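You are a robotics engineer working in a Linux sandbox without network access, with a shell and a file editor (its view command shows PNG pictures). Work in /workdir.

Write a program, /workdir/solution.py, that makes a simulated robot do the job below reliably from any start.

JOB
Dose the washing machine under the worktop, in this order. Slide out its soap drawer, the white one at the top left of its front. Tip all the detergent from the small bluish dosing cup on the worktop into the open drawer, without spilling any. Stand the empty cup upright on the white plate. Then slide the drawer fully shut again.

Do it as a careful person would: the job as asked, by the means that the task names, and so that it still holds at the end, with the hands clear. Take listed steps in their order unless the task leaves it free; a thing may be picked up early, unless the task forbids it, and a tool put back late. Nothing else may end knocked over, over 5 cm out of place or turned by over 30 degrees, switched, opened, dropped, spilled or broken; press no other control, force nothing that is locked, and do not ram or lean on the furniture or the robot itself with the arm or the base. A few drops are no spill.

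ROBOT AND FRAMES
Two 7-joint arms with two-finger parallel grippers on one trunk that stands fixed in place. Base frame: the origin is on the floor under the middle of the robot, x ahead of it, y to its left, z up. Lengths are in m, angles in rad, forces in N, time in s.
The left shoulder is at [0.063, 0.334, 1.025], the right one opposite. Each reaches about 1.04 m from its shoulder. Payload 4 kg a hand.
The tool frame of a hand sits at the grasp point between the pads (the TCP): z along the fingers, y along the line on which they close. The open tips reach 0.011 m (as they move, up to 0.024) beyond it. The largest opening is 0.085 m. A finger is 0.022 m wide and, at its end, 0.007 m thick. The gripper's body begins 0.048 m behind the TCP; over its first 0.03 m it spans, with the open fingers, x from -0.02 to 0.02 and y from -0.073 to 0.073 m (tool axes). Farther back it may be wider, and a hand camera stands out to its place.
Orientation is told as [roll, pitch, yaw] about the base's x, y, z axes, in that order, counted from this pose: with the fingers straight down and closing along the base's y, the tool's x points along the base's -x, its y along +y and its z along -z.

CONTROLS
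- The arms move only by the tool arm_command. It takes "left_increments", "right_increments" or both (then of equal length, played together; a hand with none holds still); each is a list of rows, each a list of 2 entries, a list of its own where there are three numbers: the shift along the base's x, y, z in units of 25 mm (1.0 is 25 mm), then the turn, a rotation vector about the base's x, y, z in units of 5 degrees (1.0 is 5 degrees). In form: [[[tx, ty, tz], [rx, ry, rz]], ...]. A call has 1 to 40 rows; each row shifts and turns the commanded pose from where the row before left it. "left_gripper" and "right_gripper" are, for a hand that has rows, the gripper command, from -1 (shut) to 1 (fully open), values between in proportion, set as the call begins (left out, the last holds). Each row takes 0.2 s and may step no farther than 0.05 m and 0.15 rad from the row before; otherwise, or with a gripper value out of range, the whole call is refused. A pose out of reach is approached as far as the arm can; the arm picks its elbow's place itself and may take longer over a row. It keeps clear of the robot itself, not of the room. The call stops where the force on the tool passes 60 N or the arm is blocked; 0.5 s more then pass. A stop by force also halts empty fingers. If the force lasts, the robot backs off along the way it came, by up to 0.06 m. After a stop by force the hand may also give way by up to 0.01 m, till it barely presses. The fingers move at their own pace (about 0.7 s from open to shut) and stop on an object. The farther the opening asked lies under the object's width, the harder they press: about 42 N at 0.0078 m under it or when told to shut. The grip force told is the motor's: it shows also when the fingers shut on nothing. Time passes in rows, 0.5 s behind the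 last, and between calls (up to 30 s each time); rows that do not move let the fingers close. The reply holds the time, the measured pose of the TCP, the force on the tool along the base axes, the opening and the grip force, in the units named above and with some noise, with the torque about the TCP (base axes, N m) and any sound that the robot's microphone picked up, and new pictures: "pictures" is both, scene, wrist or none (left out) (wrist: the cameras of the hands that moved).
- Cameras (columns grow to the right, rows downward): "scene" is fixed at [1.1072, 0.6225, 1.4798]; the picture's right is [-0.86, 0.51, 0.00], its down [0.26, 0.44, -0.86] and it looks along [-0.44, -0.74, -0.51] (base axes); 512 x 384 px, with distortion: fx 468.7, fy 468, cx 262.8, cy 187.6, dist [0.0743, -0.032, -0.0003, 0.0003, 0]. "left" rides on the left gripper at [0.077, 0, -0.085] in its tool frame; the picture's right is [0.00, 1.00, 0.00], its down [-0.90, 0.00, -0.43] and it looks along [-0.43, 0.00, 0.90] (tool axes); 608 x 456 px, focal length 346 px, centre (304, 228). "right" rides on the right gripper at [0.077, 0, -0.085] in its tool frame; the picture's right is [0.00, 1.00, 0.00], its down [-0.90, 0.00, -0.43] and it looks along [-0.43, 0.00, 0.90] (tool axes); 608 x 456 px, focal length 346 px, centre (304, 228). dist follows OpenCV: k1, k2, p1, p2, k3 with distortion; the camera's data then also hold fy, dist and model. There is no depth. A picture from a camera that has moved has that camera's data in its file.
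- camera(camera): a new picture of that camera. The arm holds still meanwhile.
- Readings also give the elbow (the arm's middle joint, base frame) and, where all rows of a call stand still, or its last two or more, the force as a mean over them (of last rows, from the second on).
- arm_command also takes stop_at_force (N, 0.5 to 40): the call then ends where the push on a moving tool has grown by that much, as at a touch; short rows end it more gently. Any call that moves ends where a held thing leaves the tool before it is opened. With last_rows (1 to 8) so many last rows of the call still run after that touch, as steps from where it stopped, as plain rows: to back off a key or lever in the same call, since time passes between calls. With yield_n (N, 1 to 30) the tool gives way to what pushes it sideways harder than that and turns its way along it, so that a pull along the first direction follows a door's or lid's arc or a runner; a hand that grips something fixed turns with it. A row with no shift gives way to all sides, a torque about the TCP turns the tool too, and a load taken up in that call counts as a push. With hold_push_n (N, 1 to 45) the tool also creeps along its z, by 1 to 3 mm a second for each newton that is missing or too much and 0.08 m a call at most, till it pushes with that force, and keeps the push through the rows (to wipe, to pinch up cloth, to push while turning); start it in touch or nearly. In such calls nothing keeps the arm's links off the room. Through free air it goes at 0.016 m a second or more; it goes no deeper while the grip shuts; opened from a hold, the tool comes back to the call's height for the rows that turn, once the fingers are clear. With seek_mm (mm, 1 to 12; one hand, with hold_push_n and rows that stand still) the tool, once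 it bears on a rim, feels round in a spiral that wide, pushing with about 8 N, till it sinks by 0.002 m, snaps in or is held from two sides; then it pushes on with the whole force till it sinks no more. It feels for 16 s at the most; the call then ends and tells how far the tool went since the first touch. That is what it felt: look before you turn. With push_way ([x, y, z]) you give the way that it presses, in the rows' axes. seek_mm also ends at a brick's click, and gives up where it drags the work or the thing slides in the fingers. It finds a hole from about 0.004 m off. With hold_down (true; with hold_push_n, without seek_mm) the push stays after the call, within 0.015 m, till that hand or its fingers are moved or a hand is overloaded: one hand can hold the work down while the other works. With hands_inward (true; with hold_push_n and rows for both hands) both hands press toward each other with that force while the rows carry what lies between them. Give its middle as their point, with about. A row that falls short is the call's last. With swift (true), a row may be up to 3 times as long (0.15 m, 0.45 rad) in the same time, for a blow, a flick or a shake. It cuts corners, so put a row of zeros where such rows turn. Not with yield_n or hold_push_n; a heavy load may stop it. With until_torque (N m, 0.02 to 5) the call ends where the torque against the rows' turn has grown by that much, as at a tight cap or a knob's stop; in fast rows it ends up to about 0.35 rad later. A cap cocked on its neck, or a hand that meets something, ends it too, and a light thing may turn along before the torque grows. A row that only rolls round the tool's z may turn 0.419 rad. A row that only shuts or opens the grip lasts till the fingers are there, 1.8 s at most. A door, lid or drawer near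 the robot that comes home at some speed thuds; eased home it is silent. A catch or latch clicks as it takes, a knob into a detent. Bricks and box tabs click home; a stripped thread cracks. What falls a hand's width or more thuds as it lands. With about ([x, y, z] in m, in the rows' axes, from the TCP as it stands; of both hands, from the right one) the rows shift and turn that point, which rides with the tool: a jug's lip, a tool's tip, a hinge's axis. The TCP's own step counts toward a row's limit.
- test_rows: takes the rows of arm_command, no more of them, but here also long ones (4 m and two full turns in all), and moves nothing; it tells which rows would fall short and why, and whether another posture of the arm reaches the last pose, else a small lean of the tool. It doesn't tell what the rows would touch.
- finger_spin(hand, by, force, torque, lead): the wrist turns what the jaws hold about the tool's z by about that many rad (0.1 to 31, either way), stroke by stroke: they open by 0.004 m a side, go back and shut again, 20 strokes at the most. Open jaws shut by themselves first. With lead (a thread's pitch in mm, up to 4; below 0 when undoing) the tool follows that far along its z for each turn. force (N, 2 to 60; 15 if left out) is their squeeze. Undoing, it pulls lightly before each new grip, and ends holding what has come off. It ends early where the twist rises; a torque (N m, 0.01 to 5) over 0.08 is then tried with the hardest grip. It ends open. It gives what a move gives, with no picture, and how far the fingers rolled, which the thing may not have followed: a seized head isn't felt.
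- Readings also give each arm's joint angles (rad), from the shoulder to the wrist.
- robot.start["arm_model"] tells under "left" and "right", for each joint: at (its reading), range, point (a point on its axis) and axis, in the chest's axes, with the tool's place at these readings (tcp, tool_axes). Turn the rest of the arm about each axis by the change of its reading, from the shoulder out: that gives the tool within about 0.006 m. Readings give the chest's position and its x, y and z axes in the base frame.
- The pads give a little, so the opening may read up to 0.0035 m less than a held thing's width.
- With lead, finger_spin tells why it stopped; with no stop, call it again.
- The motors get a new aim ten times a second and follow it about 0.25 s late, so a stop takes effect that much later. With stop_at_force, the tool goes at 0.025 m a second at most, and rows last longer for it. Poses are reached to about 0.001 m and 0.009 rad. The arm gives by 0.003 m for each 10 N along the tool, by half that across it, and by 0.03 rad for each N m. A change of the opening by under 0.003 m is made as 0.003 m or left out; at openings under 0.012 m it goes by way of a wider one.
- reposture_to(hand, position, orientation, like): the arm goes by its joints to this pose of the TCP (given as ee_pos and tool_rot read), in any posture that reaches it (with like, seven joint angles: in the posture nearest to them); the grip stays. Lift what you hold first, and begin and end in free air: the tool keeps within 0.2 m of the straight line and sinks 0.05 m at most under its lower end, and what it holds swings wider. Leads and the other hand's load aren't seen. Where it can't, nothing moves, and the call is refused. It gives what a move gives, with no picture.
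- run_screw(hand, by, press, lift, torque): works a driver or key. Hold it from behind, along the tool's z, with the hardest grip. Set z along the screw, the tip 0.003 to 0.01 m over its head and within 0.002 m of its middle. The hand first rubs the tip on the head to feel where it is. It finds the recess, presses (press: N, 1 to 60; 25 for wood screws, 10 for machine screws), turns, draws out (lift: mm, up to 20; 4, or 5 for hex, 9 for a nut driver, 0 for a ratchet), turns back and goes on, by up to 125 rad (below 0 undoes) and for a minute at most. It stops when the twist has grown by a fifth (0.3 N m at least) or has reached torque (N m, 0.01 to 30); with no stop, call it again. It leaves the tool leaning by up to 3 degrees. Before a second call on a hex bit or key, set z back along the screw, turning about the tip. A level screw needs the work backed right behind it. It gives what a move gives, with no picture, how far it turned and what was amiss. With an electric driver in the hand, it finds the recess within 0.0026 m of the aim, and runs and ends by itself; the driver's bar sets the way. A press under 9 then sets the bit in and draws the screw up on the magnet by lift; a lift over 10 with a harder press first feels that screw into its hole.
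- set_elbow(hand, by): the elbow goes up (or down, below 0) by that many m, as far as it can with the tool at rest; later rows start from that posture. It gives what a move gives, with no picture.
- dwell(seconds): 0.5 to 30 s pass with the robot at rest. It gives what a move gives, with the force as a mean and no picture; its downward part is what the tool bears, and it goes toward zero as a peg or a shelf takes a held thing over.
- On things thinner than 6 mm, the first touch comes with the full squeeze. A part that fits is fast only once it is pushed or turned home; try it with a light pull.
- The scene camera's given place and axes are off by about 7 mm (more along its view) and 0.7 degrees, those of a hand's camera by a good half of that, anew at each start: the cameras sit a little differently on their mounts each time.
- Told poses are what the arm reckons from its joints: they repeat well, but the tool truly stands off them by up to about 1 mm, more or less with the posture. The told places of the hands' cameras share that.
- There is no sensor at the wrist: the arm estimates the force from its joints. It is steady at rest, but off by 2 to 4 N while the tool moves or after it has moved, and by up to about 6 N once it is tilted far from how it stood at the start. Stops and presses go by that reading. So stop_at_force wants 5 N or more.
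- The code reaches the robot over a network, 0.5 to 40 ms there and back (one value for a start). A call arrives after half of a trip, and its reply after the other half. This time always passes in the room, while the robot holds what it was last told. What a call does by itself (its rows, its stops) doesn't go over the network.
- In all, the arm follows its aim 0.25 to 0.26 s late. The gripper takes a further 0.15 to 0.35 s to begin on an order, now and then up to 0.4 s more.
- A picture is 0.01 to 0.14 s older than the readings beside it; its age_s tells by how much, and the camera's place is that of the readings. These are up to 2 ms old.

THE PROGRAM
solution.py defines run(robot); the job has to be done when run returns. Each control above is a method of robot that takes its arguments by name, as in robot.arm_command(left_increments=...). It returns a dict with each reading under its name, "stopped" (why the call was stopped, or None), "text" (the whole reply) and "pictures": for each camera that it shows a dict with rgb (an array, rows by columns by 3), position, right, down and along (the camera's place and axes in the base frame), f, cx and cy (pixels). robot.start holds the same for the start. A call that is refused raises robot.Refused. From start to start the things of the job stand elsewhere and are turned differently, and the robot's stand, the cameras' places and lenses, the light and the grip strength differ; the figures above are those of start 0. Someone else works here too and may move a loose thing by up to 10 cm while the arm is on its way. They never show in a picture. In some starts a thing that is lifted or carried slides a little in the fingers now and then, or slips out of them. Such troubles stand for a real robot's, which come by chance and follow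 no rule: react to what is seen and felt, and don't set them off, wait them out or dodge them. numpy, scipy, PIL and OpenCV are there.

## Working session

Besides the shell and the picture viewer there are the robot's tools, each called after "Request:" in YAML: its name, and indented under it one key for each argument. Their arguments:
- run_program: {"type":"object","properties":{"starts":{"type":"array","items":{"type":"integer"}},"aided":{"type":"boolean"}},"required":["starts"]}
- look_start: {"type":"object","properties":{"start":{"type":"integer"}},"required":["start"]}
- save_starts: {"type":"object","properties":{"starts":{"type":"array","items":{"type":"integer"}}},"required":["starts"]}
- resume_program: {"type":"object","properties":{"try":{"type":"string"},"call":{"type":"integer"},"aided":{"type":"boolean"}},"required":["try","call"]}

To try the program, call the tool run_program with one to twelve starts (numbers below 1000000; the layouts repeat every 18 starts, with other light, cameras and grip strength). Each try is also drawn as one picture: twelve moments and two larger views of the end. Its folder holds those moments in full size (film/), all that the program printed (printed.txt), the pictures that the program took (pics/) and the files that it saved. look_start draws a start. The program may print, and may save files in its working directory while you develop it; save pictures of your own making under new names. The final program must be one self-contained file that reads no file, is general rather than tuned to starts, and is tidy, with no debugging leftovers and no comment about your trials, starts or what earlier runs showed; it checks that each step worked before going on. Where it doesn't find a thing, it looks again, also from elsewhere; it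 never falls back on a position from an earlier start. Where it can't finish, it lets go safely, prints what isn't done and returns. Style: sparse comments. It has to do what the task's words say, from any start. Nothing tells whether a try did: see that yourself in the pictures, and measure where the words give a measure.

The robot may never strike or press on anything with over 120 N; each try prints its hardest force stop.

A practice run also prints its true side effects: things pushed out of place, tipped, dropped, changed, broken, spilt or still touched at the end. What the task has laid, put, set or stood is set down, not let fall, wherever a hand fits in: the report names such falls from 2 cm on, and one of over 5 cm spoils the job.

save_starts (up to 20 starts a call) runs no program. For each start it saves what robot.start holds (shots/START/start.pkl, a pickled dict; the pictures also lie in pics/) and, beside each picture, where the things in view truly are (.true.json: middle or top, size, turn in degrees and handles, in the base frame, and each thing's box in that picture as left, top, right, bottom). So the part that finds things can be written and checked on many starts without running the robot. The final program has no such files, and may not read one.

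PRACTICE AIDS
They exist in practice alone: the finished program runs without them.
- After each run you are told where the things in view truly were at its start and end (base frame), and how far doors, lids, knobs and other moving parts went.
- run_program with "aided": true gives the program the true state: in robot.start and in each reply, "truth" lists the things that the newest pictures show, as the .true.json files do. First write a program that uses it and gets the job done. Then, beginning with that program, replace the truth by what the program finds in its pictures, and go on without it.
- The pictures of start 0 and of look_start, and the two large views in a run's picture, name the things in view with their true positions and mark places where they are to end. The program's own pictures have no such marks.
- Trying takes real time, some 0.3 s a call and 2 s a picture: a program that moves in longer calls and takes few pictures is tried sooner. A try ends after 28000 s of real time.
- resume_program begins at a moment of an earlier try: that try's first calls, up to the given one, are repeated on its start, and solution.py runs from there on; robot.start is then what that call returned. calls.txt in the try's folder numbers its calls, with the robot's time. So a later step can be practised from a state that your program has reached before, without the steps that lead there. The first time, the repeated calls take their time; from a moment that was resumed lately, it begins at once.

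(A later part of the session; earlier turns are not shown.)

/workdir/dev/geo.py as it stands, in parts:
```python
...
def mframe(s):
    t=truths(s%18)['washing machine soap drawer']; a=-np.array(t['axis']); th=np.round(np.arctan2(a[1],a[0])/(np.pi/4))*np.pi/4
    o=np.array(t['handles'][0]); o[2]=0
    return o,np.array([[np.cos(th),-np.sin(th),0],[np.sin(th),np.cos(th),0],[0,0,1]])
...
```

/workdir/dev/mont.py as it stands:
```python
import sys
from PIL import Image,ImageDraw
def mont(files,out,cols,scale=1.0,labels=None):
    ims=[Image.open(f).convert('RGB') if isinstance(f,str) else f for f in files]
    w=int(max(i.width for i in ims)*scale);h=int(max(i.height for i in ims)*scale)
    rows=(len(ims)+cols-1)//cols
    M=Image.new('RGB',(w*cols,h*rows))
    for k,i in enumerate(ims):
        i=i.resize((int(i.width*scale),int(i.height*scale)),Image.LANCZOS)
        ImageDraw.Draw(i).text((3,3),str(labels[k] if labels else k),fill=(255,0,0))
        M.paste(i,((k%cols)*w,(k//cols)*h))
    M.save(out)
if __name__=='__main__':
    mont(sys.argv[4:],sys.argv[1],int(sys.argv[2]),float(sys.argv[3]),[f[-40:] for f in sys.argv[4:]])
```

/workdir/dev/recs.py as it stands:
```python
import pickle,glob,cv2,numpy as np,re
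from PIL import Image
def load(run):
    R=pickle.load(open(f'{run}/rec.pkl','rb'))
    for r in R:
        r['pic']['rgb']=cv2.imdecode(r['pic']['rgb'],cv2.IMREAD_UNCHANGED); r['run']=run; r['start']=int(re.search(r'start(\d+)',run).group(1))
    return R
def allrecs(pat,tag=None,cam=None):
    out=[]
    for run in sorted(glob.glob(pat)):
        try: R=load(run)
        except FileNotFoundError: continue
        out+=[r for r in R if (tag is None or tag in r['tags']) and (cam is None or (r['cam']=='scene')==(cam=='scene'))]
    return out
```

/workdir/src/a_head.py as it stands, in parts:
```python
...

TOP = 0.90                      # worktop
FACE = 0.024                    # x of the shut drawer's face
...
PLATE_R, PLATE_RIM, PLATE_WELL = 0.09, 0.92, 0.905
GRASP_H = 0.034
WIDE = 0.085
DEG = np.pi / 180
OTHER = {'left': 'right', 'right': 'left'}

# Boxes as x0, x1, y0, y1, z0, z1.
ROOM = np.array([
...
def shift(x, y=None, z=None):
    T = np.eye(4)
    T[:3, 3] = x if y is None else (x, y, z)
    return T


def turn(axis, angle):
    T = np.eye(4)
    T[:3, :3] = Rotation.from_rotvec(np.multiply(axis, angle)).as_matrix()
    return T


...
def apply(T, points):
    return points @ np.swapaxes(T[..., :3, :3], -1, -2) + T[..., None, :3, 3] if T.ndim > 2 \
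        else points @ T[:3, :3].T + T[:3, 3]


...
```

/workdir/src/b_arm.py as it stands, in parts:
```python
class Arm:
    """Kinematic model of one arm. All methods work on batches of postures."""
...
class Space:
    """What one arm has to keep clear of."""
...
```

View /workdir/view/a.png

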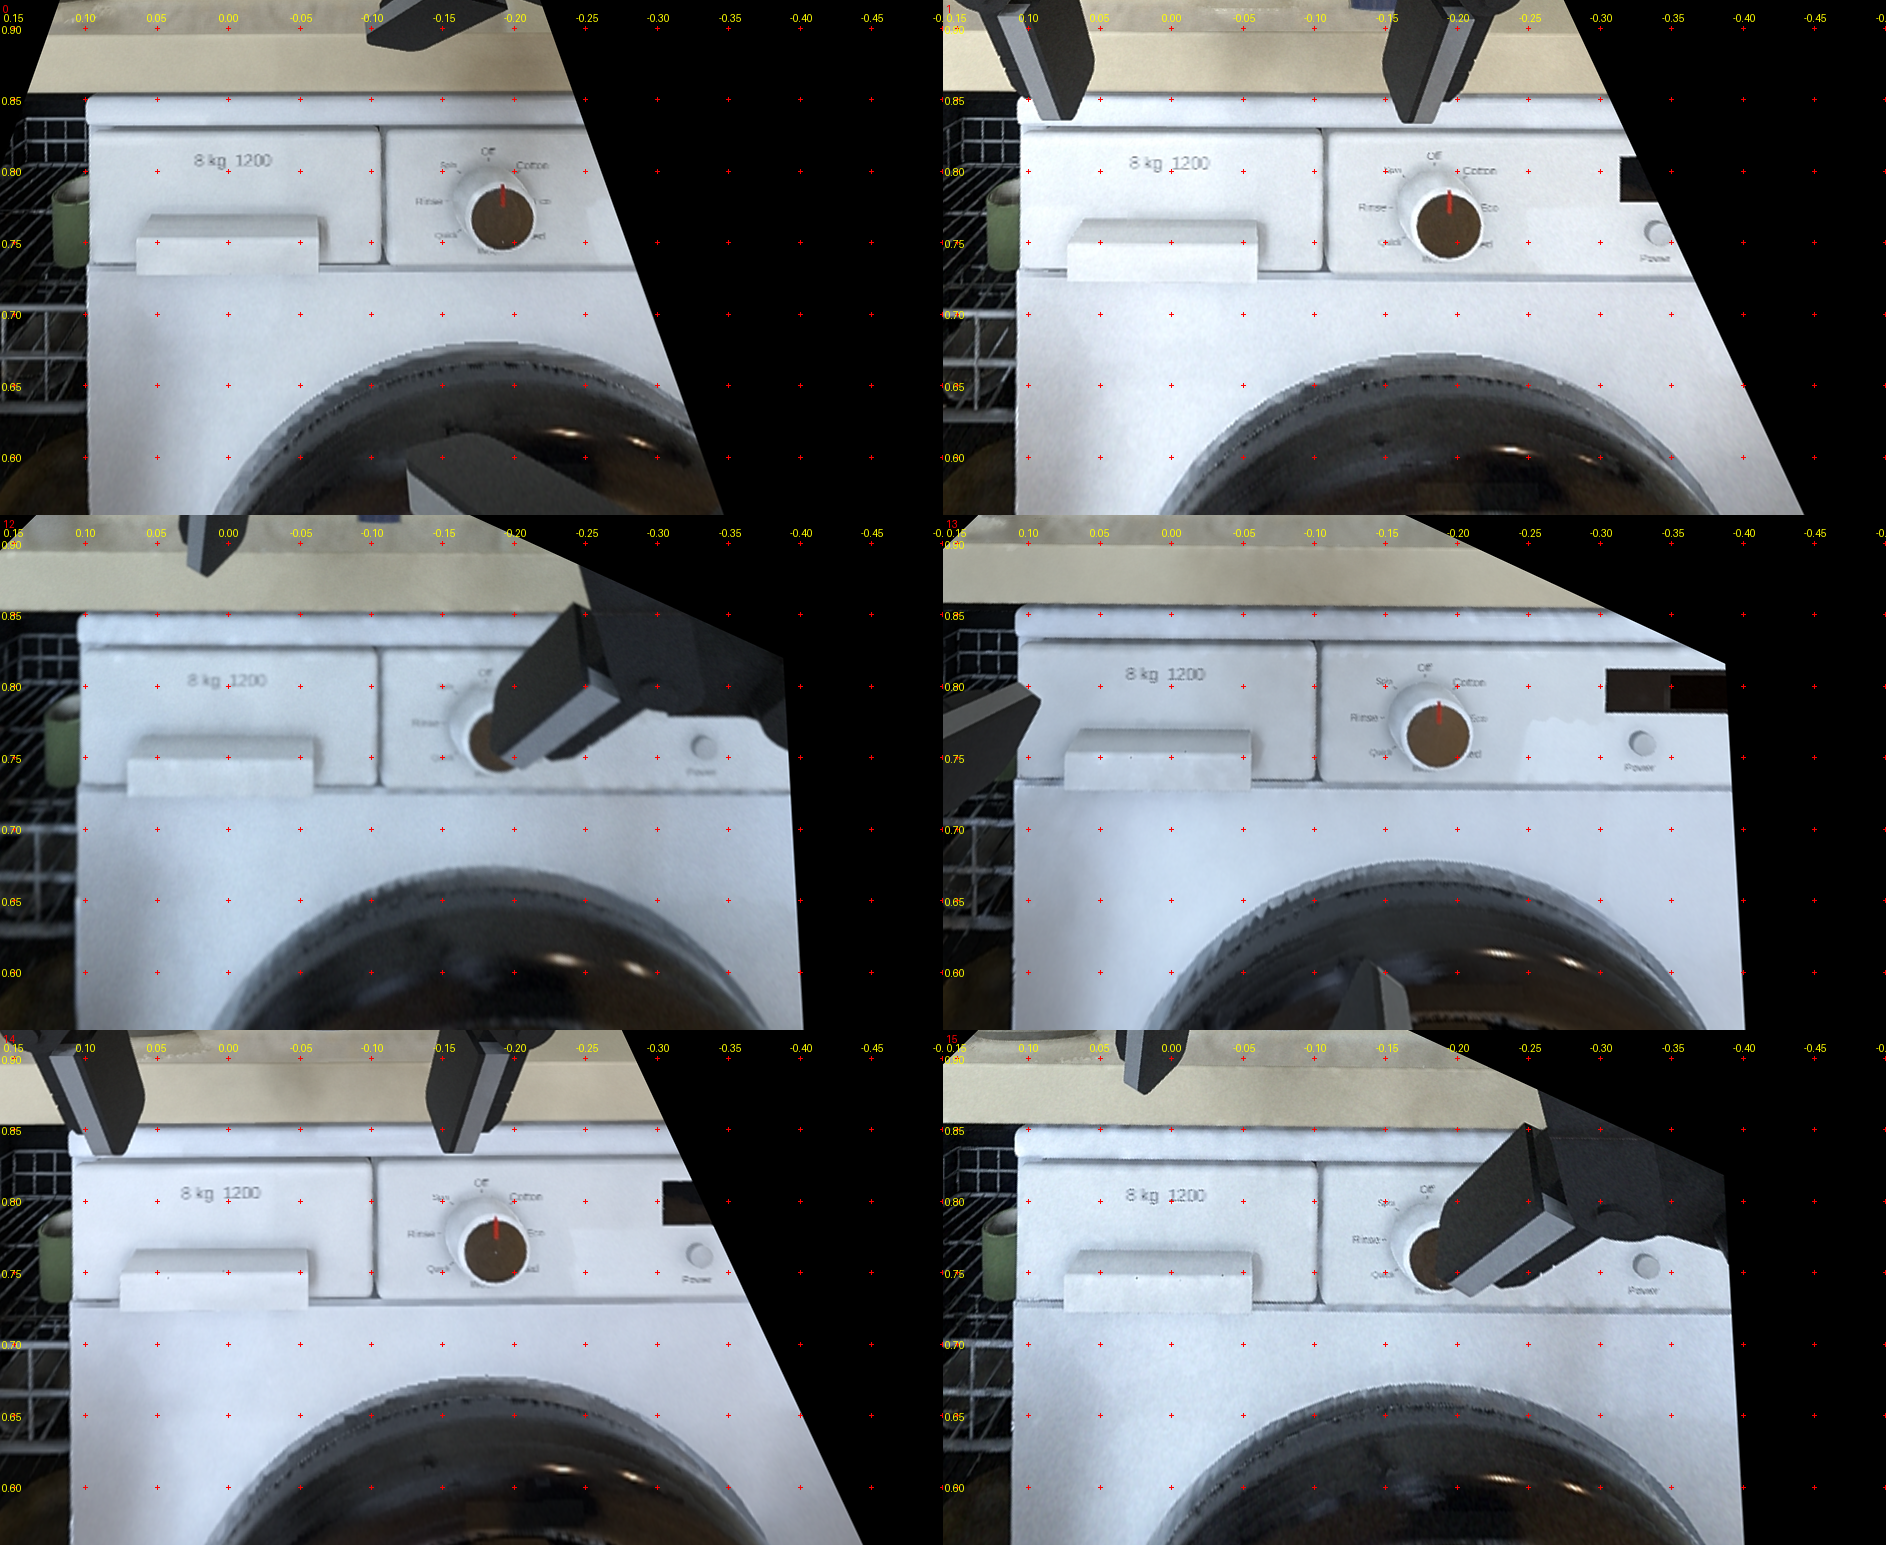

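```bash
cd /workdir && python3 - <<'E'
import pickle,numpy as np
for s in range(18):
    d=pickle.load(open(f'shots/{s}/start.pkl','rb'))
    print(s,[(c[0],p['rgb'].shape[:2],round(p['f']),p.get('model'),np.round(p.get('dist',[]),2).tolist()[:2]) for c,p in d['pictures'].items()])
print([k for k in d])
E
cat dev/feas.py; grep -h "click" runs/009_start0/log.txt | cut -c1-50,120-700
```

```text
0 [('s', (384, 512), 469, 'radial', [0.07, -0.03]), ('r', (456, 608), 346, None, []), ('l', (456, 608), 346, None, [])]
1 [('s', (384, 512), 417, 'radial', [0.07, -0.03]), ('r', (456, 608), 346, None, []), ('l', (456, 608), 346, None, [])]
2 [('s', (384, 512), 385, 'radial', [0.07, -0.03]), ('r', (456, 608), 346, None, []), ('l', (456, 608), 346, None, [])]
3 [('s', (384, 512), 422, 'radial', [0.07, -0.03]), ('r', (456, 608), 346, None, []), ('l', (456, 608), 346, None, [])]
4 [('s', (384, 512), 385, 'radial', [0.07, -0.03]), ('r', (456, 608), 346, None, []), ('l', (456, 608), 346, None, [])]
5 [('s', (384, 512), 353, 'radial', [0.07, -0.03]), ('r', (456, 608), 346, None, []), ('l', (456, 608), 346, None, [])]
6 [('s', (384, 512), 385, 'radial', [0.07, -0.03]), ('r', (456, 608), 346, None, []), ('l', (456, 608), 346, None, [])]
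7 [('s', (384, 512), 468, 'radial', [0.07, -0.03]), ('r', (456, 608), 346, None, []), ('l', (456, 608), 346, None, [])]
8 [('s', (384, 512), 423, 'radial', [0.07, -0.03]), ('r', (456, 608), 346, None, []), ('l', (456, 608), 346, None, [])]
9 [('s', (384, 512), 421, 'radial', [0.07, -0.03]), ('r', (456, 608), 346, None, []), ('l', (456, 608), 346, None, [])]
10 [('s', (384, 512), 518, 'radial', [0.07, -0.03]), ('r', (456, 608), 346, None, []), ('l', (456, 608), 346, None, [])]
11 [('s', (384, 512), 460, 'radial', [0.07, -0.03]), ('r', (456, 608), 346, None, []), ('l', (456, 608), 346, None, [])]
12 [('s', (384, 512), 437, 'radial', [0.07, -0.03]), ('r', (456, 608), 346, None, []), ('l', (456, 608), 346, None, [])]
13 [('s', (384, 512), 386, 'radial', [0.07, -0.03]), ('r', (456, 608), 346, None, []), ('l', (456, 608), 346, None, [])]
14 [('s', (384, 512), 518, 'radial', [0.07, -0.03]), ('r', (456, 608), 346, None, []), ('l', (456, 608), 346, None, [])]
15 [('s', (384, 512), 518, 'radial', [0.07, -0.03]), ('r', (456, 608), 346, None, []), ('l', (456, 608), 346, None, [])]
16 [('s', (384, 512), 518, 'radial', [0.07, -0.03]), ('r', (456, 608), 346, None, []), ('l', (456, 608), 346, None, [])]
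17 [('s', (384, 512), 374, 'radial', [0.07, -0.03]), ('r', (456, 608), 346, None, []), ('l', (456, 608), 346, None, [])]
['stopped', 'text', 't', 'left_ee_pos', 'left_tool_rot', 'left_ft_force', 'left_wrist_torque', 'left_finger_gap', 'left_gripper_force', 'left_joint angles', 'left_elbow', 'right_ee_pos', 'right_tool_rot', 'right_ft_force', 'right_wrist_torque', 'right_finger_gap', 'right_gripper_force', 'right_joint angles', 'right_elbow', 'chest position', 'chest axes', 'pictures', 'arm_model']
import sys,time,pickle; sys.path.insert(0,'dev')
from geo import mframe,truths
exec(''.join(open(f'src/{f}.py').read() for f in ['a_head','b_arm','c_plan','e_job']))
np.set_printoptions(precision=2,suppress=True,linewidth=170)
class Rb: pass
def mk(s):
    r=Rb(); r.start=pickle.load(open(f'shots/{s}/start.pkl','rb')); o,M=mframe(s); K=np.eye(4); K[:3,:3]=M; K[:3,3]=o
    j=Job(r); j.kitchen=K; T=truths(s); f=lambda n,z:np.r_[((np.array(T[n]['centre'])-o)@M)[:2],z]
    j.cup=f('detergent dosing cup',TOP); j.plate=f('white side plate',PLATE_WELL); return j
ang=lambda T:(round(heading(T)/DEG),round(-np.arcsin(T[2,2])/DEG))
if __name__=='__main__':
  for s in range(18):
    j=mk(s); t0=time.time(); out=[]
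    b=best([p for h in j.arms for p in j.pull_plans(h)],1); out+=['pull']+[(p.hand[0],round(p.cost,1),ang(p.grasp)) for p in b]
    j.opening=PULL
    b=best([p for h in j.arms for p in j.push_plans(h)],1); out+=['push']+[(p.hand[0],round(p.cost,1),ang(p.home)) for p in b]
    t1=time.time()
    for h in j.arms:
        g=j.grasp_plans(h); p=j.pour_plans(g); pl=j.place_plans(p,j.plate)
        out+=[h[0],len(g),len(p)]+[(round(p.cost,1),ang(p.grasp),ang(p.over_bay)[0],round(wrap(p.toward-heading(p.over_bay))/DEG),ang(p.over_spot)[0]) for p in pl[:1]]
    print(s,*[str(o).replace('np.float64','') for o in out],round(t1-t0,1),round(time.time()-t1,1))
77 arm_c r t 173.9 p [-0.0027  0.0001  0.804 ] F [0.88]  heard: click stopped in row 22 (right hand): the force on the tool changed by as much as was asked; the commanded pose now lies on the row's line, as far along as the tool got
```

```bash
cd /workdir && cat > src/d_vision.py <<'E'


class View:
    """A picture, its camera, and the pixels that the robot itself does not cover."""

    def __init__(self, name, picture, balls, radii):
        self.name, self.mounted, self.pose = name, np.eye(4), None
        self.mounted[:3] = np.array([picture[k] for k in ('right', 'down', 'along', 'position')]).T
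        self.focal = np.array([picture['f'], picture.get('fy', picture['f'])])
        self.centre = np.array([picture['cx'], picture['cy']]) - 0.5
        rgb = np.asarray(picture['rgb'], np.float32)
        clear = np.pad(np.ones(np.subtract(rgb.shape[:2], 4), np.float32), 2)
        if 'dist' in picture:
            K = np.vstack([np.c_[np.diag(self.focal), self.centre], Z])
            rgb, clear = (cv2.undistort(a, K, np.array(picture['dist'])) for a in (rgb, clear))
        red, green, blue = np.log(cv2.GaussianBlur(rgb, (0, 0), 1.0) + 8).transpose(2, 0, 1)
        self.light, self.tint = np.ascontiguousarray(green), blue - (red + green) / 2
        balls = apply(np.linalg.inv(self.mounted), balls)
        rays = self.rays(self.grid(4), np.eye(4))
        along = rays @ balls.T / np.linalg.norm(rays, axis=-1)[..., None]
        free = ((along < 0.02) | ((balls ** 2).sum(1) - along ** 2 > radii ** 2)).all(-1)
        self.clear = np.float32((cv2.resize(np.float32(free), clear.shape[::-1]) > 0.99) & (clear > 0.99))

    def grid(self, step):
        return np.stack(np.meshgrid(*(np.arange(step / 2, n, step) for n in self.light.shape[::-1])), -1)

    def rays(self, pixels, pose=None):
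        flat = (pixels - self.centre) / self.focal
        return np.concatenate([flat, np.ones_like(flat[..., :1])], -1) @ (
            self.pose if pose is None else pose)[:3, :3].T

    def on_level(self, pixels, z, pose=None):
        """Where the pixels' rays meet a level plane; far away where they do not."""
        eye, rays = (self.pose if pose is None else pose)[:3, 3], self.rays(pixels, pose)
        reach = (z - eye[2]) / rays[..., 2:]
        return eye + np.where(reach > 0, reach, 1e3) * rays

    def pixels(self, points, pose=None):
        p = apply(np.linalg.inv(self.pose if pose is None else pose), points)
        return np.where(p[..., 2:] > 0.02, self.centre + self.focal * p[..., :2] / np.maximum(p[..., 2:], 0.02), -99)


def sample(image, pixels):
    flat = np.float32(pixels).reshape(-1, 2)
    padded = np.pad(flat, ((0, -len(flat) % 256), (0, 0))).reshape(-1, 256, 2)
    values = cv2.remap(np.float32(image), padded, None, cv2.INTER_LINEAR)
    return values.ravel()[:len(flat)].reshape(pixels.shape[:-1])


def ramp(value, scale):
    return np.clip(value / scale, -1, 1)


def ring(radius, z, angles):
    return np.stack(np.broadcast_arrays(radius * np.cos(angles), radius * np.sin(angles), z), -1)


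def guess_kitchen(views):
    """Tries each long line as the worktop's edge and slides the machine along it: (place, evidence)."""
    guesses, samples = set(), []
    for view in views:
        pixels = view.grid(10).reshape(-1, 2)
        pixels = pixels[sample(view.clear, pixels) > 0.99]
        level, tint = np.exp(sample(view.light, pixels)), sample(view.tint, pixels)
        beige = np.min([ramp(level - 80, 20), ramp(-0.03 - tint, 0.05), ramp(tint + 0.42, 0.08)], 0)
        white = np.minimum(ramp(level - 85, 30), ramp(tint + 0.02, 0.06))
        samples.append((view.mounted[:3, 3], view.rays(pixels, view.mounted), beige, white, ramp(65 - level, 20)))
        for image in (60 * view.light - 120, 128 + 200 * view.tint):
            found = cv2.createLineSegmentDetector().detect(np.uint8(np.clip(image, 0, 255)))[0]
            ends = np.empty((0, 2, 2)) if found is None else found.reshape(-1, 2, 2)
            ends = ends[np.linalg.norm(ends[:, 0] - ends[:, 1], axis=1) > 60]
            for z in (TOP, UNDER):
                for a, b in view.on_level(ends, z, view.mounted)[..., :2]:
                    inward = np.array([a[1] - b[1], b[0] - a[0]]) / np.linalg.norm(a - b)
                    inward *= np.sign(inward @ a)
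                    if 0.25 < inward @ a < 1.0:
                        guesses.add((round(np.arctan2(inward[1], inward[0]), 2), round(inward @ a, 2)))
    found, slides = [(0, 0, None)], np.arange(-1.2, 1.2, 0.01)
    for yaw, distance in guesses:
        into = np.linalg.inv(turn(Z, yaw) @ shift(distance * X))
        top_score, scores = 0, np.zeros((3, len(slides)))
        for eye, rays, beige, white, dark in samples:
            eye, rays = apply(into, eye), rays @ into[:3, :3].T

            def meet(axis, value):
                reach = (value - eye[axis]) / rays[:, axis]
                return eye + np.where(reach > 0, reach, 1e3)[:, None] * rays
            top, under, front = meet(2, TOP), meet(2, UNDER), meet(0, FACE)
            on_top = ((top[:, 0] > 0) | (under[:, 0] > 0)) & (top[:, 0] < 0.5)
            top_score += beige[on_top].sum()
            facing = ~on_top & (eye[0] < 0) & (np.abs(front[:, 2] - 0.47) < 0.38)
            y, door = front[facing, 1] - slides[:, None], meet(0, -0.015)[facing]
            radius = np.hypot(door[:, 1] - slides[:, None] - PORTHOLE[0], door[:, 2] - PORTHOLE[1])
            scores += [((y > -0.49) & (y < 0.105) & (radius > PORTHOLE[2])) @ white[facing],
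                       (radius < PORTHOLE[2] - 0.02) @ dark[facing], ((y > 0.105) & (y < 0.3)) @ dark[facing]]
        total = 0.5 * top_score + np.array([2, 1, 0.5]) @ scores
        k = np.argmax(total)
        found.append((total[k], scores[:2, k].min(), [*(turn(Z, yaw) @ [distance, slides[k], 0, 1])[:2], yaw]))
    _, evidence, place = max(found, key=lambda f: f[0])
    return place, evidence


class Sight:
    """The kitchen's place and each camera's mounting error, fitted to the edges seen so far."""

    def __init__(self, place):
        self.state = np.r_[place, np.zeros(18)]
        self.prior = self.state.copy()
        self.spread = np.r_[0.05, 0.05, 0.05, np.outer([1, 0.6, 0.6], [0.004, 0.004, 0.009, 0.007, 0.007, 0.007]).ravel()]
        self.marks, self.touches = {}, []

    def kitchen(self, state=None):
        x, y, yaw = (self.state if state is None else state)[:3]
        return shift(x, y, 0) @ turn(Z, yaw)

    def camera(self, view, state=None):
        error = (self.state if state is None else state)[3:].reshape(3, 6)[CAMERAS.index(view.name)]
        return np.linalg.inv(self.kitchen(state)) @ view.mounted @ shift(error[:3]) @ turn(error[3:], 1)

    def mark(self, view, reach, shut):
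        """Looks up to `reach` across each expected edge: (points, normals, pixels found, edge numbers)."""
        pose, marks = self.camera(view), []
        eye = pose[:3, 3]
        for number, (a, b, kind, behind) in enumerate(EDGES):
            if not shut and kind != 'any':
                continue
            ends = np.linspace(a, b, int(np.linalg.norm(np.subtract(a, b)) / 0.025) + 2)
            for p, q in zip(ends, ends[1:]):
                middle = (p + q) / 2
                if behind and eye[0] + (UNDER - eye[2]) / (middle[2] + 1e-6 - eye[2]) * (middle[0] - eye[0]) > 0.002 * behind:
                    continue
                piece = view.pixels(np.linspace(p, q, 6), pose)
                way = piece[-1] - piece[0]
                if piece.min() < 0 or np.linalg.norm(way) < 3:
                    continue
                normal = np.array([way[1], -way[0]]) / np.linalg.norm(way)
                far = int(np.clip(reach * view.focal[0] / np.linalg.norm(middle - eye), 3, 40))
                across = np.arange(-far - 3, far + 4)
                pixels = piece + across[:, None, None] * normal
                if sample(view.clear, pixels).min() < 0.99:
                    continue
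                light, tint = (sample(image, pixels).mean(1) for image in (view.light, view.tint))
                rise, bluer = light[5:-1] - light[1:-5], tint[5:-1] - tint[1:-5]
                strength = {'lighter': rise / 0.5, 'bluer': bluer / 0.1,
                            'seam': (np.minimum(light[6:], light[:-6]) - light[3:-3]) / 0.05,
                            'any': np.hypot(rise, 2 * bluer) / 0.1}[kind]
                k = np.argmax(strength)
                if strength[k] > 1 and 0 < k < len(strength) - 1:
                    left, peak, right = strength[k - 1:k + 2]
                    offset = k - far + 0.5 * (right - left) / (2 * peak - left - right + 1e-9)
                    marks.append([*middle, *normal, *(view.pixels(middle, pose) + offset * normal), number])
        marks = np.array(marks).reshape(-1, 8)
        return marks[:, :3], marks[:, 3:5], marks[:, 5:7], marks[:, 7].astype(int)

    def misses(self, view, state):
        points, normals, found, _ = self.marks[view]
        return ((view.pixels(points, self.camera(view, state)) - found) * normals).sum(1)

    def fit(self, scale):
        def residuals(state):
            parts = [(state - self.prior) / self.spread]
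            parts += [[(apply(np.linalg.inv(self.kitchen(state)), p)[0] - FACE) / 0.0007] for p in self.touches]
            for view, marks in self.marks.items():
                miss = self.misses(view, state) / scale
                share = np.bincount(marks[3], minlength=1)[marks[3]]
                parts.append(np.sign(miss) * np.sqrt(np.log1p(miss ** 2) * 3 / (share + 2)) * scale)
            return np.concatenate(parts)
        self.state = least_squares(residuals, self.state, x_scale=self.spread, max_nfev=25).x

    def add(self, views, reaches, shut=True):
        """Fits to more pictures; tells how many marks in them agree on the machine's place along the worktop."""
        for reach in reaches:
            for view in views:
                self.marks[view] = self.mark(view, reach, shut)
            self.fit(1.5 + 100 * reach)
        upright = np.array([a[2] != b[2] for a, b, _, _ in EDGES])
        return sum((upright[self.marks[v][3]] & (np.abs(self.misses(v, self.state)) < 3)).sum() for v in views)
E
python3 - <<'E'
p='/workdir/src/a_head.py'; s=open(p).read()
s=s.replace("TOP = 0.90                      # worktop","TOP, UNDER = 0.90, 0.86         # worktop")
s=s.replace("GRASP_H = 0.034","PORTHOLE = -0.187, 0.442, 0.235  # y, z, radius\nGRASP_H = 0.034")
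s=s.replace("OTHER = {","CAMERAS = ['scene', 'left', 'right']\nOTHER = {")
s=s.replace("# Boxes as","""# Edges of the kitchen: their ends, what a picture shows across them, and whether the worktop can hide them.
EDGES = [
    ((0, -0.48, TOP), (0, 0.65, TOP), 'any', 0),
    ((0, 0.65, UNDER), (0, -0.48, UNDER), 'bluer', 1),
    ((FACE, 0.104, 0.82), (FACE, 0.104, 0.5), 'lighter', -1),
    ((FACE, -0.104, 0.815), (FACE, -0.104, 0.74), 'seam', -1),
    ((FACE, -0.09, 0.729), (FACE, -0.48, 0.729), 'seam', -1),
    ((FACE, -0.308, 0.785), (FACE, -0.308, 0.805), 'lighter', -1),
    ((FACE, -0.45, 0.78), (FACE, -0.315, 0.78), 'lighter', -1),
]

# Boxes as""")
open(p,'w').write(s)
E
cat > dev/vis.py <<'E'
import sys,time,pickle; sys.path.insert(0,'/workdir/dev')
from geo import mframe,truths
from recs import allrecs,load
from mont import mont
from PIL import Image
exec(''.join(open(f'/workdir/src/{f}.py').read() for f in ['a_head','b_arm','c_plan','d_vision']))
np.set_printoptions(precision=1,suppress=True,linewidth=190)
def start(s): return pickle.load(open(f'/workdir/shots/{s}/start.pkl','rb'))
def trueK(s):
    o,M=mframe(s); K=np.eye(4); K[:3,:3]=M; K[:3,3]=o; return K
_arms={}
def mkview(s,name,pic,now):
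    if s%18 not in _arms: _arms[s%18]={h:Arm(start(s%18),h) for h in ('left','right')}
    B,R=[],[]
    for h,a in _arms[s%18].items():
        b,r,_=Space(a,np.eye(4),None,[],now[h+'_finger_gap']).balls(np.array(now[h+'_joint angles'])[None])
        n=9 if h==name else None
        B.append(b[0,:n]); R.append(r[:n])
    v=View(name,pic,np.vstack(B),np.concatenate(R)); v.rgb=pic['rgb']
    if 'dist' in pic: v.rgb=cv2.undistort(v.rgb,np.vstack([np.c_[np.diag(v.focal),v.centre],Z]),np.array(pic['dist']))
    return v
def startviews(s):
    d=start(s); return [mkview(s,c,p,d) for c,p in d['pictures'].items()]
def kerr(s,K):
    E=np.linalg.inv(trueK(s))@K; return np.r_[E[:2,3]*1e3,np.arctan2(E[1,0],E[0,0])/DEG]
def draw(v,S=None):
    im=(v.rgb*(0.6+0.4*v.clear[...,None])).astype('u1').copy()
    if S is not None and v in S.marks:
        P,N,F,K=S.marks[v]; m=S.misses(v,S.state)
        for p,f,e in zip(v.pixels(P,S.camera(v)),F,m):
            cv2.circle(im,tuple(np.int32(f.round())),2,(0,255,0) if abs(e)<2 else (255,0,0),-1)
    return Image.fromarray(im)
E
cat > /tmp/t1.py <<'E'
exec(open('/workdir/dev/vis.py').read())
ims=[]
for s in range(18):
    t=time.time(); V=startviews(s); t1=time.time(); place,ev=guess_kitchen(V); t2=time.time(); S=Sight(place); e0=kerr(s,S.kitchen())
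    n=S.add(V,[0.03,0.015,0.008])
    print(s,e0,round(ev),kerr(s,S.kitchen()),n,np.array([t1-t,t2-t1,time.time()-t2]))
    if s in (0,5,9,16): ims+=[draw(v,S) for v in V]
mont(ims,'/workdir/view/a.png',4,0.75)
E
python3 /tmp/t1.py
```

```text
0 [ 8.   0.5 -0.3] 97 [-0.6  0.  -0.1] 24 [0.1 0.4 0.4]
1 [ 3.7 -5.7  0.3] 108 [-10.   -8.   -0.4] 19 [0.1 0.4 0.3]
2 [6. 3. 0.] 145 [-15.2  -3.1   1. ] 30 [0.  0.4 0.4]
3 [ 4.8 18.7  0.6] 136 [-5.   7.5  1.8] 29 [0.  0.4 0.4]
4 [4.2 5.1 0.3] 139 [-8.3 -1.8  0.4] 33 [0.  0.5 0.4]
5 [ 7.2 20.   0.8] 59 [-9.9 37.6 -0.3] 29 [0.  0.4 0.3]
6 [11.9  9.4  1.8] 140 [-4.6 -7.8  0.6] 26 [0.  0.4 0.3]
7 [ 8.3  9.6 -0.3] 145 [-4.   0.9 -0.1] 20 [0.  0.4 0.3]
8 [ 8.8 10.3 -1.4] 187 [-3.7 -4.1 -0.1] 31 [0.  0.5 0.4]
9 [ 5.  25.1  0.3] 32 [-3.5 30.   0.3] 4 [0.  0.3 0.3]
10 [ 7.9  9.6 -0.3] 149 [-1.3  1.4 -0.3] 34 [0.  0.4 0.3]
11 [ 8.1 10.1 -0.3] 226 [-7.2 -1.8  0.3] 35 [0.  0.5 0.4]
12 [16. 13.  0.] 172 [-1.1  0.3 -0.1] 37 [0.  0.4 0.4]
13 [ 2.5 10.4 -0.3] 60 [-11.9   5.1  -0. ] 34 [0.  0.4 0.3]
14 [-1.2 10.5  0.9] 127 [-10.1   1.    0.5] 26 [0.  0.5 0.3]
15 [14.5 11.5 -1.1] 153 [ 2.1 -1.4 -0.4] 29 [0.  0.4 0.3]
16 [6.5 3.9 1.2] 127 [-15.3 -10.6  -0.8] 16 [0.  0.4 0.3]
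17 [ 2.6 30.4 -0.3] 45 [-2.1 43.5  0.3] 25 [0.  0.4 0.4]
```

View /workdir/view/a.png

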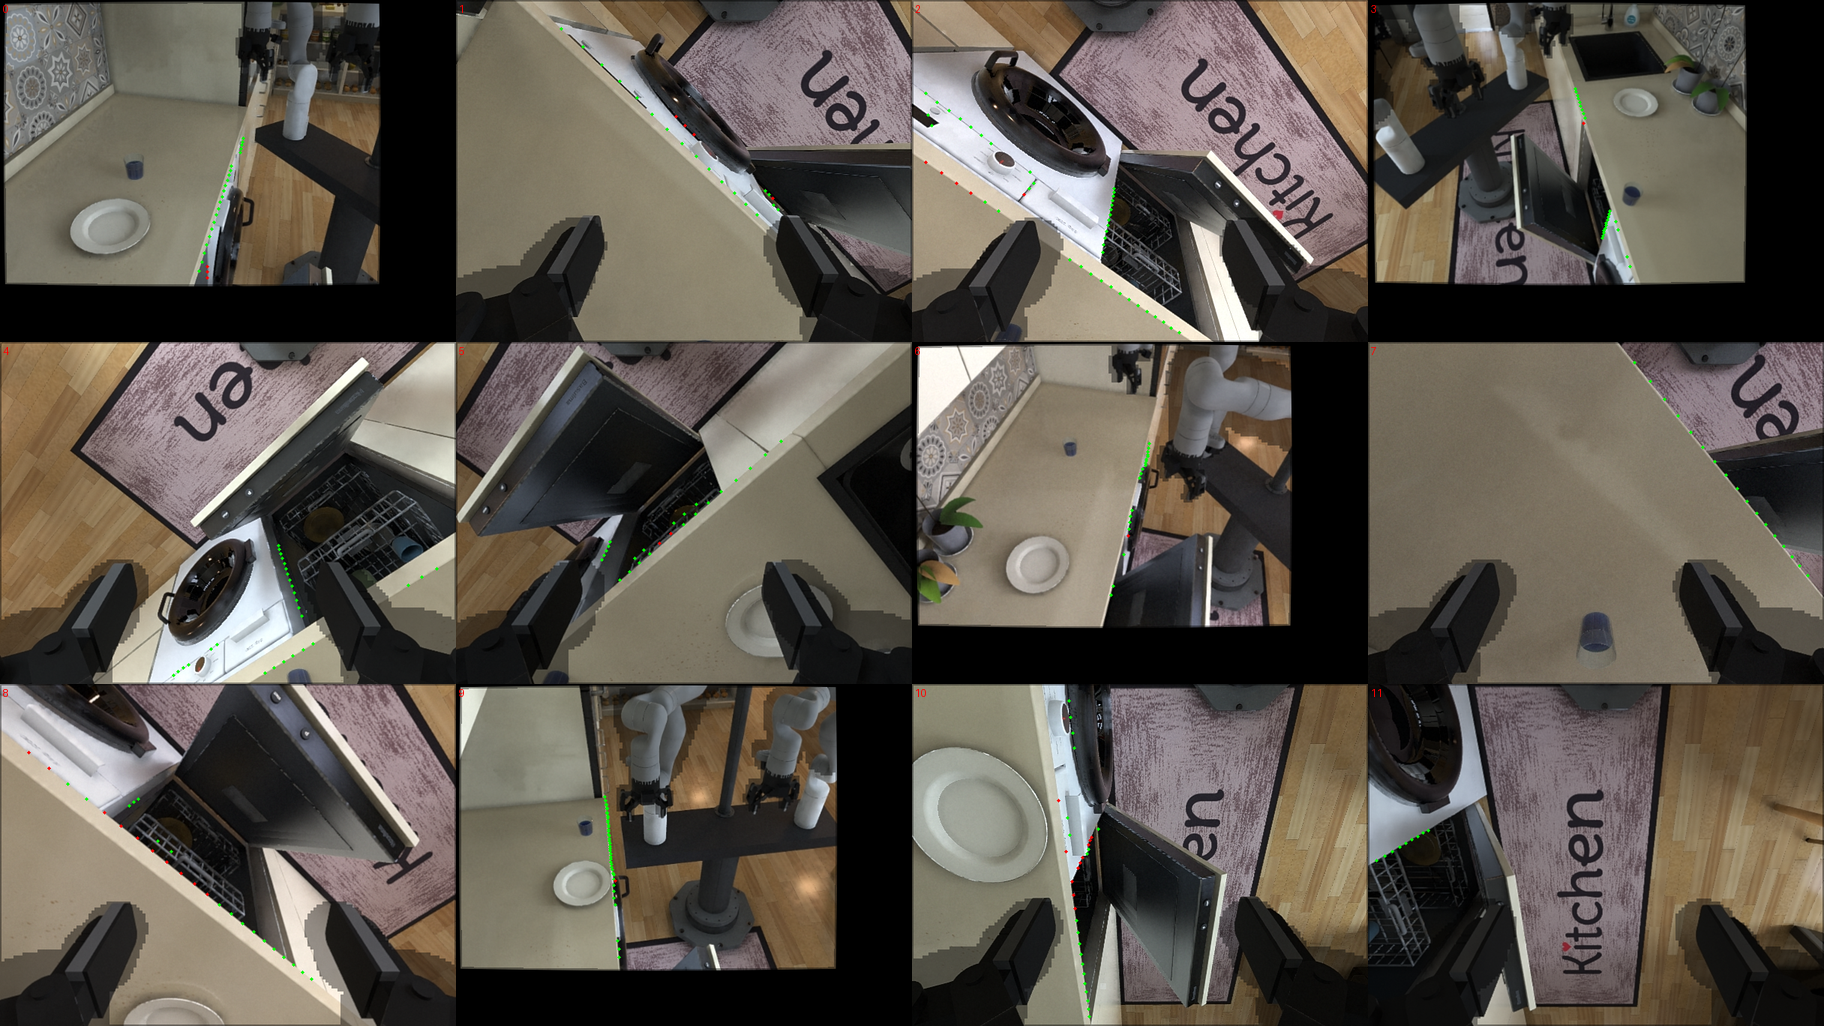

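```bash
cd /workdir && python3 - <<'E'
p='/workdir/src/a_head.py'; s=open(p).read()
a=s.index("# Edges of the kitchen"); b=s.index("# Boxes as")
s=s[:a]+"""# Edges of the kitchen: their ends, and how a picture changes toward their left.
EDGES = [
    ((0, -0.48, TOP), (0, 0.65, TOP), 'any'),                    # worktop
    ((0, -0.48, UNDER), (0, 0.65, UNDER), 'bluer'),
    ((FACE, 0.104, 0.82), (FACE, 0.104, 0.5), 'lighter'),        # machine's side
    ((FACE, -0.104, 0.815), (FACE, -0.104, 0.74), 'seam'),
    ((FACE, -0.09, 0.729), (FACE, -0.48, 0.729), 'seam'),
    ((FACE, -0.308, 0.785), (FACE, -0.308, 0.805), 'lighter'),   # display
    ((FACE, -0.45, 0.78), (FACE, -0.315, 0.78), 'lighter'),
]

"""+s[b:]
open(p,'w').write(s)
p='/workdir/src/d_vision.py'; s=open(p).read()
a=s.index("    def mark(self"); b=s.index("                piece = view.pixels")
s=s[:a]+'''    def mark(self, view, reach):
        """Looks up to `reach` across each expected edge: (points, normals, pixels found, edge numbers)."""
        pose, marks = self.camera(view), []
        eye = pose[:3, 3]
        for number, (a, b, kind) in enumerate(EDGES):
            ends = np.linspace(a, b, int(np.linalg.norm(np.subtract(a, b)) / 0.025) + 2)
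            for p, q in zip(ends, ends[1:]):
                middle = (p + q) / 2
                if not in_sight(middle, eye):
                    continue
'''+s[b:]
s=s.replace('''def guess_kitchen(views):''','''def in_sight(point, eye):
    """Whether a point of an edge shows plainly from the eye."""
    if point[2] >= UNDER:
        return (eye[0] > -0.03) == (point[2] > UNDER)
    under_worktop = point + (eye - point) * point[0] / max(point[0] - eye[0], 1e-3)
    return eye[0] < -0.1 and under_worktop[2] < UNDER - 0.005 and not 0.1 < point[1] < eye[1]


def guess_kitchen(views):''')
s=s.replace("def add(self, views, reaches, shut=True)","def add(self, views, reaches)").replace("self.mark(view, reach, shut)","self.mark(view, reach)").replace("for a, b, _, _ in EDGES","for a, b, _ in EDGES")
s=s.replace("np.clip(reach * view.focal[0] / np.linalg.norm(middle - eye), 3, 40)","np.clip(reach * view.focal[0] / np.linalg.norm(middle - eye), 4, 60)")
open(p,'w').write(s)
E
cat > /tmp/t2.py <<'E'
exec(open('/workdir/dev/vis.py').read())
R=allrecs('/workdir/runs/00[89]*','refine_kitchen'); ims=[]; off={}
for s in range(18):
    rs=[r for r in R if r['start']==s]
    V=startviews(s); place,ev=guess_kitchen(V); S=Sight(place); e0=kerr(s,S.kitchen())
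    L,En=[mkview(s,r['cam'],r['pic'],r['now']) for r in rs[:2]]
    t=time.time()
    n1=S.add([L],[0.045,0.015,0.006]); e1=kerr(s,S.kitchen())
    n2=S.add(V,[0.02,0.01]); e2=kerr(s,S.kitchen())
    n3=S.add([En],[0.008,0.004]); e3=kerr(s,S.kitchen())
    print(s,e0,e1,n1,e2,n2,e3,n3,round(time.time()-t,1))
    if s in (0,5,12): ims+=[draw(v,S) for v in [L,En]+V]
    K=trueK(s); T=Sight([*K[:2,3],np.arctan2(K[1,0],K[0,0])])
    for v in (L,En):
        P,N,F,k=S.marks[v]; pose=T.camera(v); m=((F-v.pixels(P,pose))*N).sum(1)
        for i in set(k):
            d=Y if EDGES[i][0][2]!=EDGES[i][1][2] else Z
            g=((v.pixels(P+0.001*d,pose)-v.pixels(P,pose))*N).sum(1)
            off.setdefault((i,v is L),[]).append(np.median((m/g)[k==i]))
for k in sorted(off): print(k,len(off[k]),np.median(off[k]).round(1),np.std(off[k]).round(1))
mont(ims,'/workdir/view/a.png',5,0.62)
E
python3 /tmp/t2.py
```

```text
0 [ 8.   0.5 -0.3] [ 3.4 -4.7  0.2] 16 [ 5.7 -3.9  0.2] 17 [ 5.7 -1.7  0.1] 15 0.3
1 [ 3.7 -5.7  0.3] [-5.5 -1.3 -0. ] 16 [1.5 2.  0.5] 16 [ 3.2 -2.6  0.8] 14 0.3
2 [6. 3. 0.] [-7.2 -4.1  0.7] 16 [2.4 0.  0.1] 30 [ 2.2 -1.4  0.1] 13 0.4
3 [ 4.8 18.7  0.6] [-8.5 -3.2  0.7] 10 [ 0.6 -4.3  0.5] 20 [ 1.3 -3.9  0.5] 7 0.4
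4 [4.2 5.1 0.3] [-1.3  0.3  0.6] 16 [ 0.3 -0.2  0.5] 33 [ 0.6 -3.   0.2] 4 0.5
5 [ 7.2 20.   0.8] [-3.9 -5.7  0.8] 9 [ 2.  -5.3  0.3] 15 [ 2.  -5.7  0.1] 4 0.4
6 [11.9  9.4  1.8] [ 1.2 -5.   0.3] 10 [ 3.  -3.3  0.3] 26 [ 2.9 -3.2  0.3] 5 0.3
7 [ 8.3  9.6 -0.3] [-2.4 -2.6 -0.1] 16 [ 3.4 -1.   0.3] 16 [3.8 0.5 0.4] 14 0.3
8 [ 8.8 10.3 -1.4] [-5.2 -1.5 -0.5] 14 [-0.6 -3.4 -0.2] 23 [-0.1  0.1 -0.1] 12 0.5
9 [ 5.  25.1  0.3] [-1.2 -3.8  0.6] 15 [6.  5.8 0.8] 0 [5.1 6.5 0.7] 6 0.4
10 [ 7.9  9.6 -0.3] [-1.8  2.   0.8] 17 [0.3 0.7 0.3] 32 [0.6 0.3 0.3] 9 0.4
11 [ 8.1 10.1 -0.3] [ 3.8 -2.5  0.4] 14 [ 1.5 -1.6 -0. ] 37 [1.6 0.6 0.1] 12 0.6
12 [16. 13.  0.] [-3.3 -0.7  0.1] 16 [1.2 2.9 0.4] 32 [2.9 2.4 0.3] 14 0.6
13 [ 2.5 10.4 -0.3] [0.  1.4 0.7] 12 [ 0.6 -1.6  0.2] 19 [ 0.9 -1.9  0.1] 4 0.5
14 [-1.2 10.5  0.9] [-2.4  2.1  1.2] 17 [-3.6  1.7  0.6] 25 [ 0.8 -0.4  0.3] 6 0.4
15 [14.5 11.5 -1.1] [-5.3  2.  -0.2] 16 [ 2.8  1.9 -0. ] 29 [ 3.8  1.8 -0.1] 14 0.5
16 [6.5 3.9 1.2] [-0.9  1.7  0.4] 16 [-3.3  0.6  0.8] 19 [-1.1  2.7  1.1] 11 0.5
17 [ 2.6 30.4 -0.3] [-5.4 -0.8  0.7] 12 [ 1.2 -1.5  0.3] 3 [ 1.3 -1.8  0.2] 3 0.4
(np.int64(1), True) 18 2.7 2.0
(np.int64(2), False) 18 2.1 3.8
(np.int64(2), True) 18 5.6 4.2
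(np.int64(3), False) 8 -0.7 3.4
(np.int64(3), True) 18 -2.9 2.7
(np.int64(4), False) 7 0.0 1.9
(np.int64(4), True) 18 -0.8 2.9
(np.int64(5), True) 6 -1.2 5.3
(np.int64(6), True) 5 2.5 2.5
```

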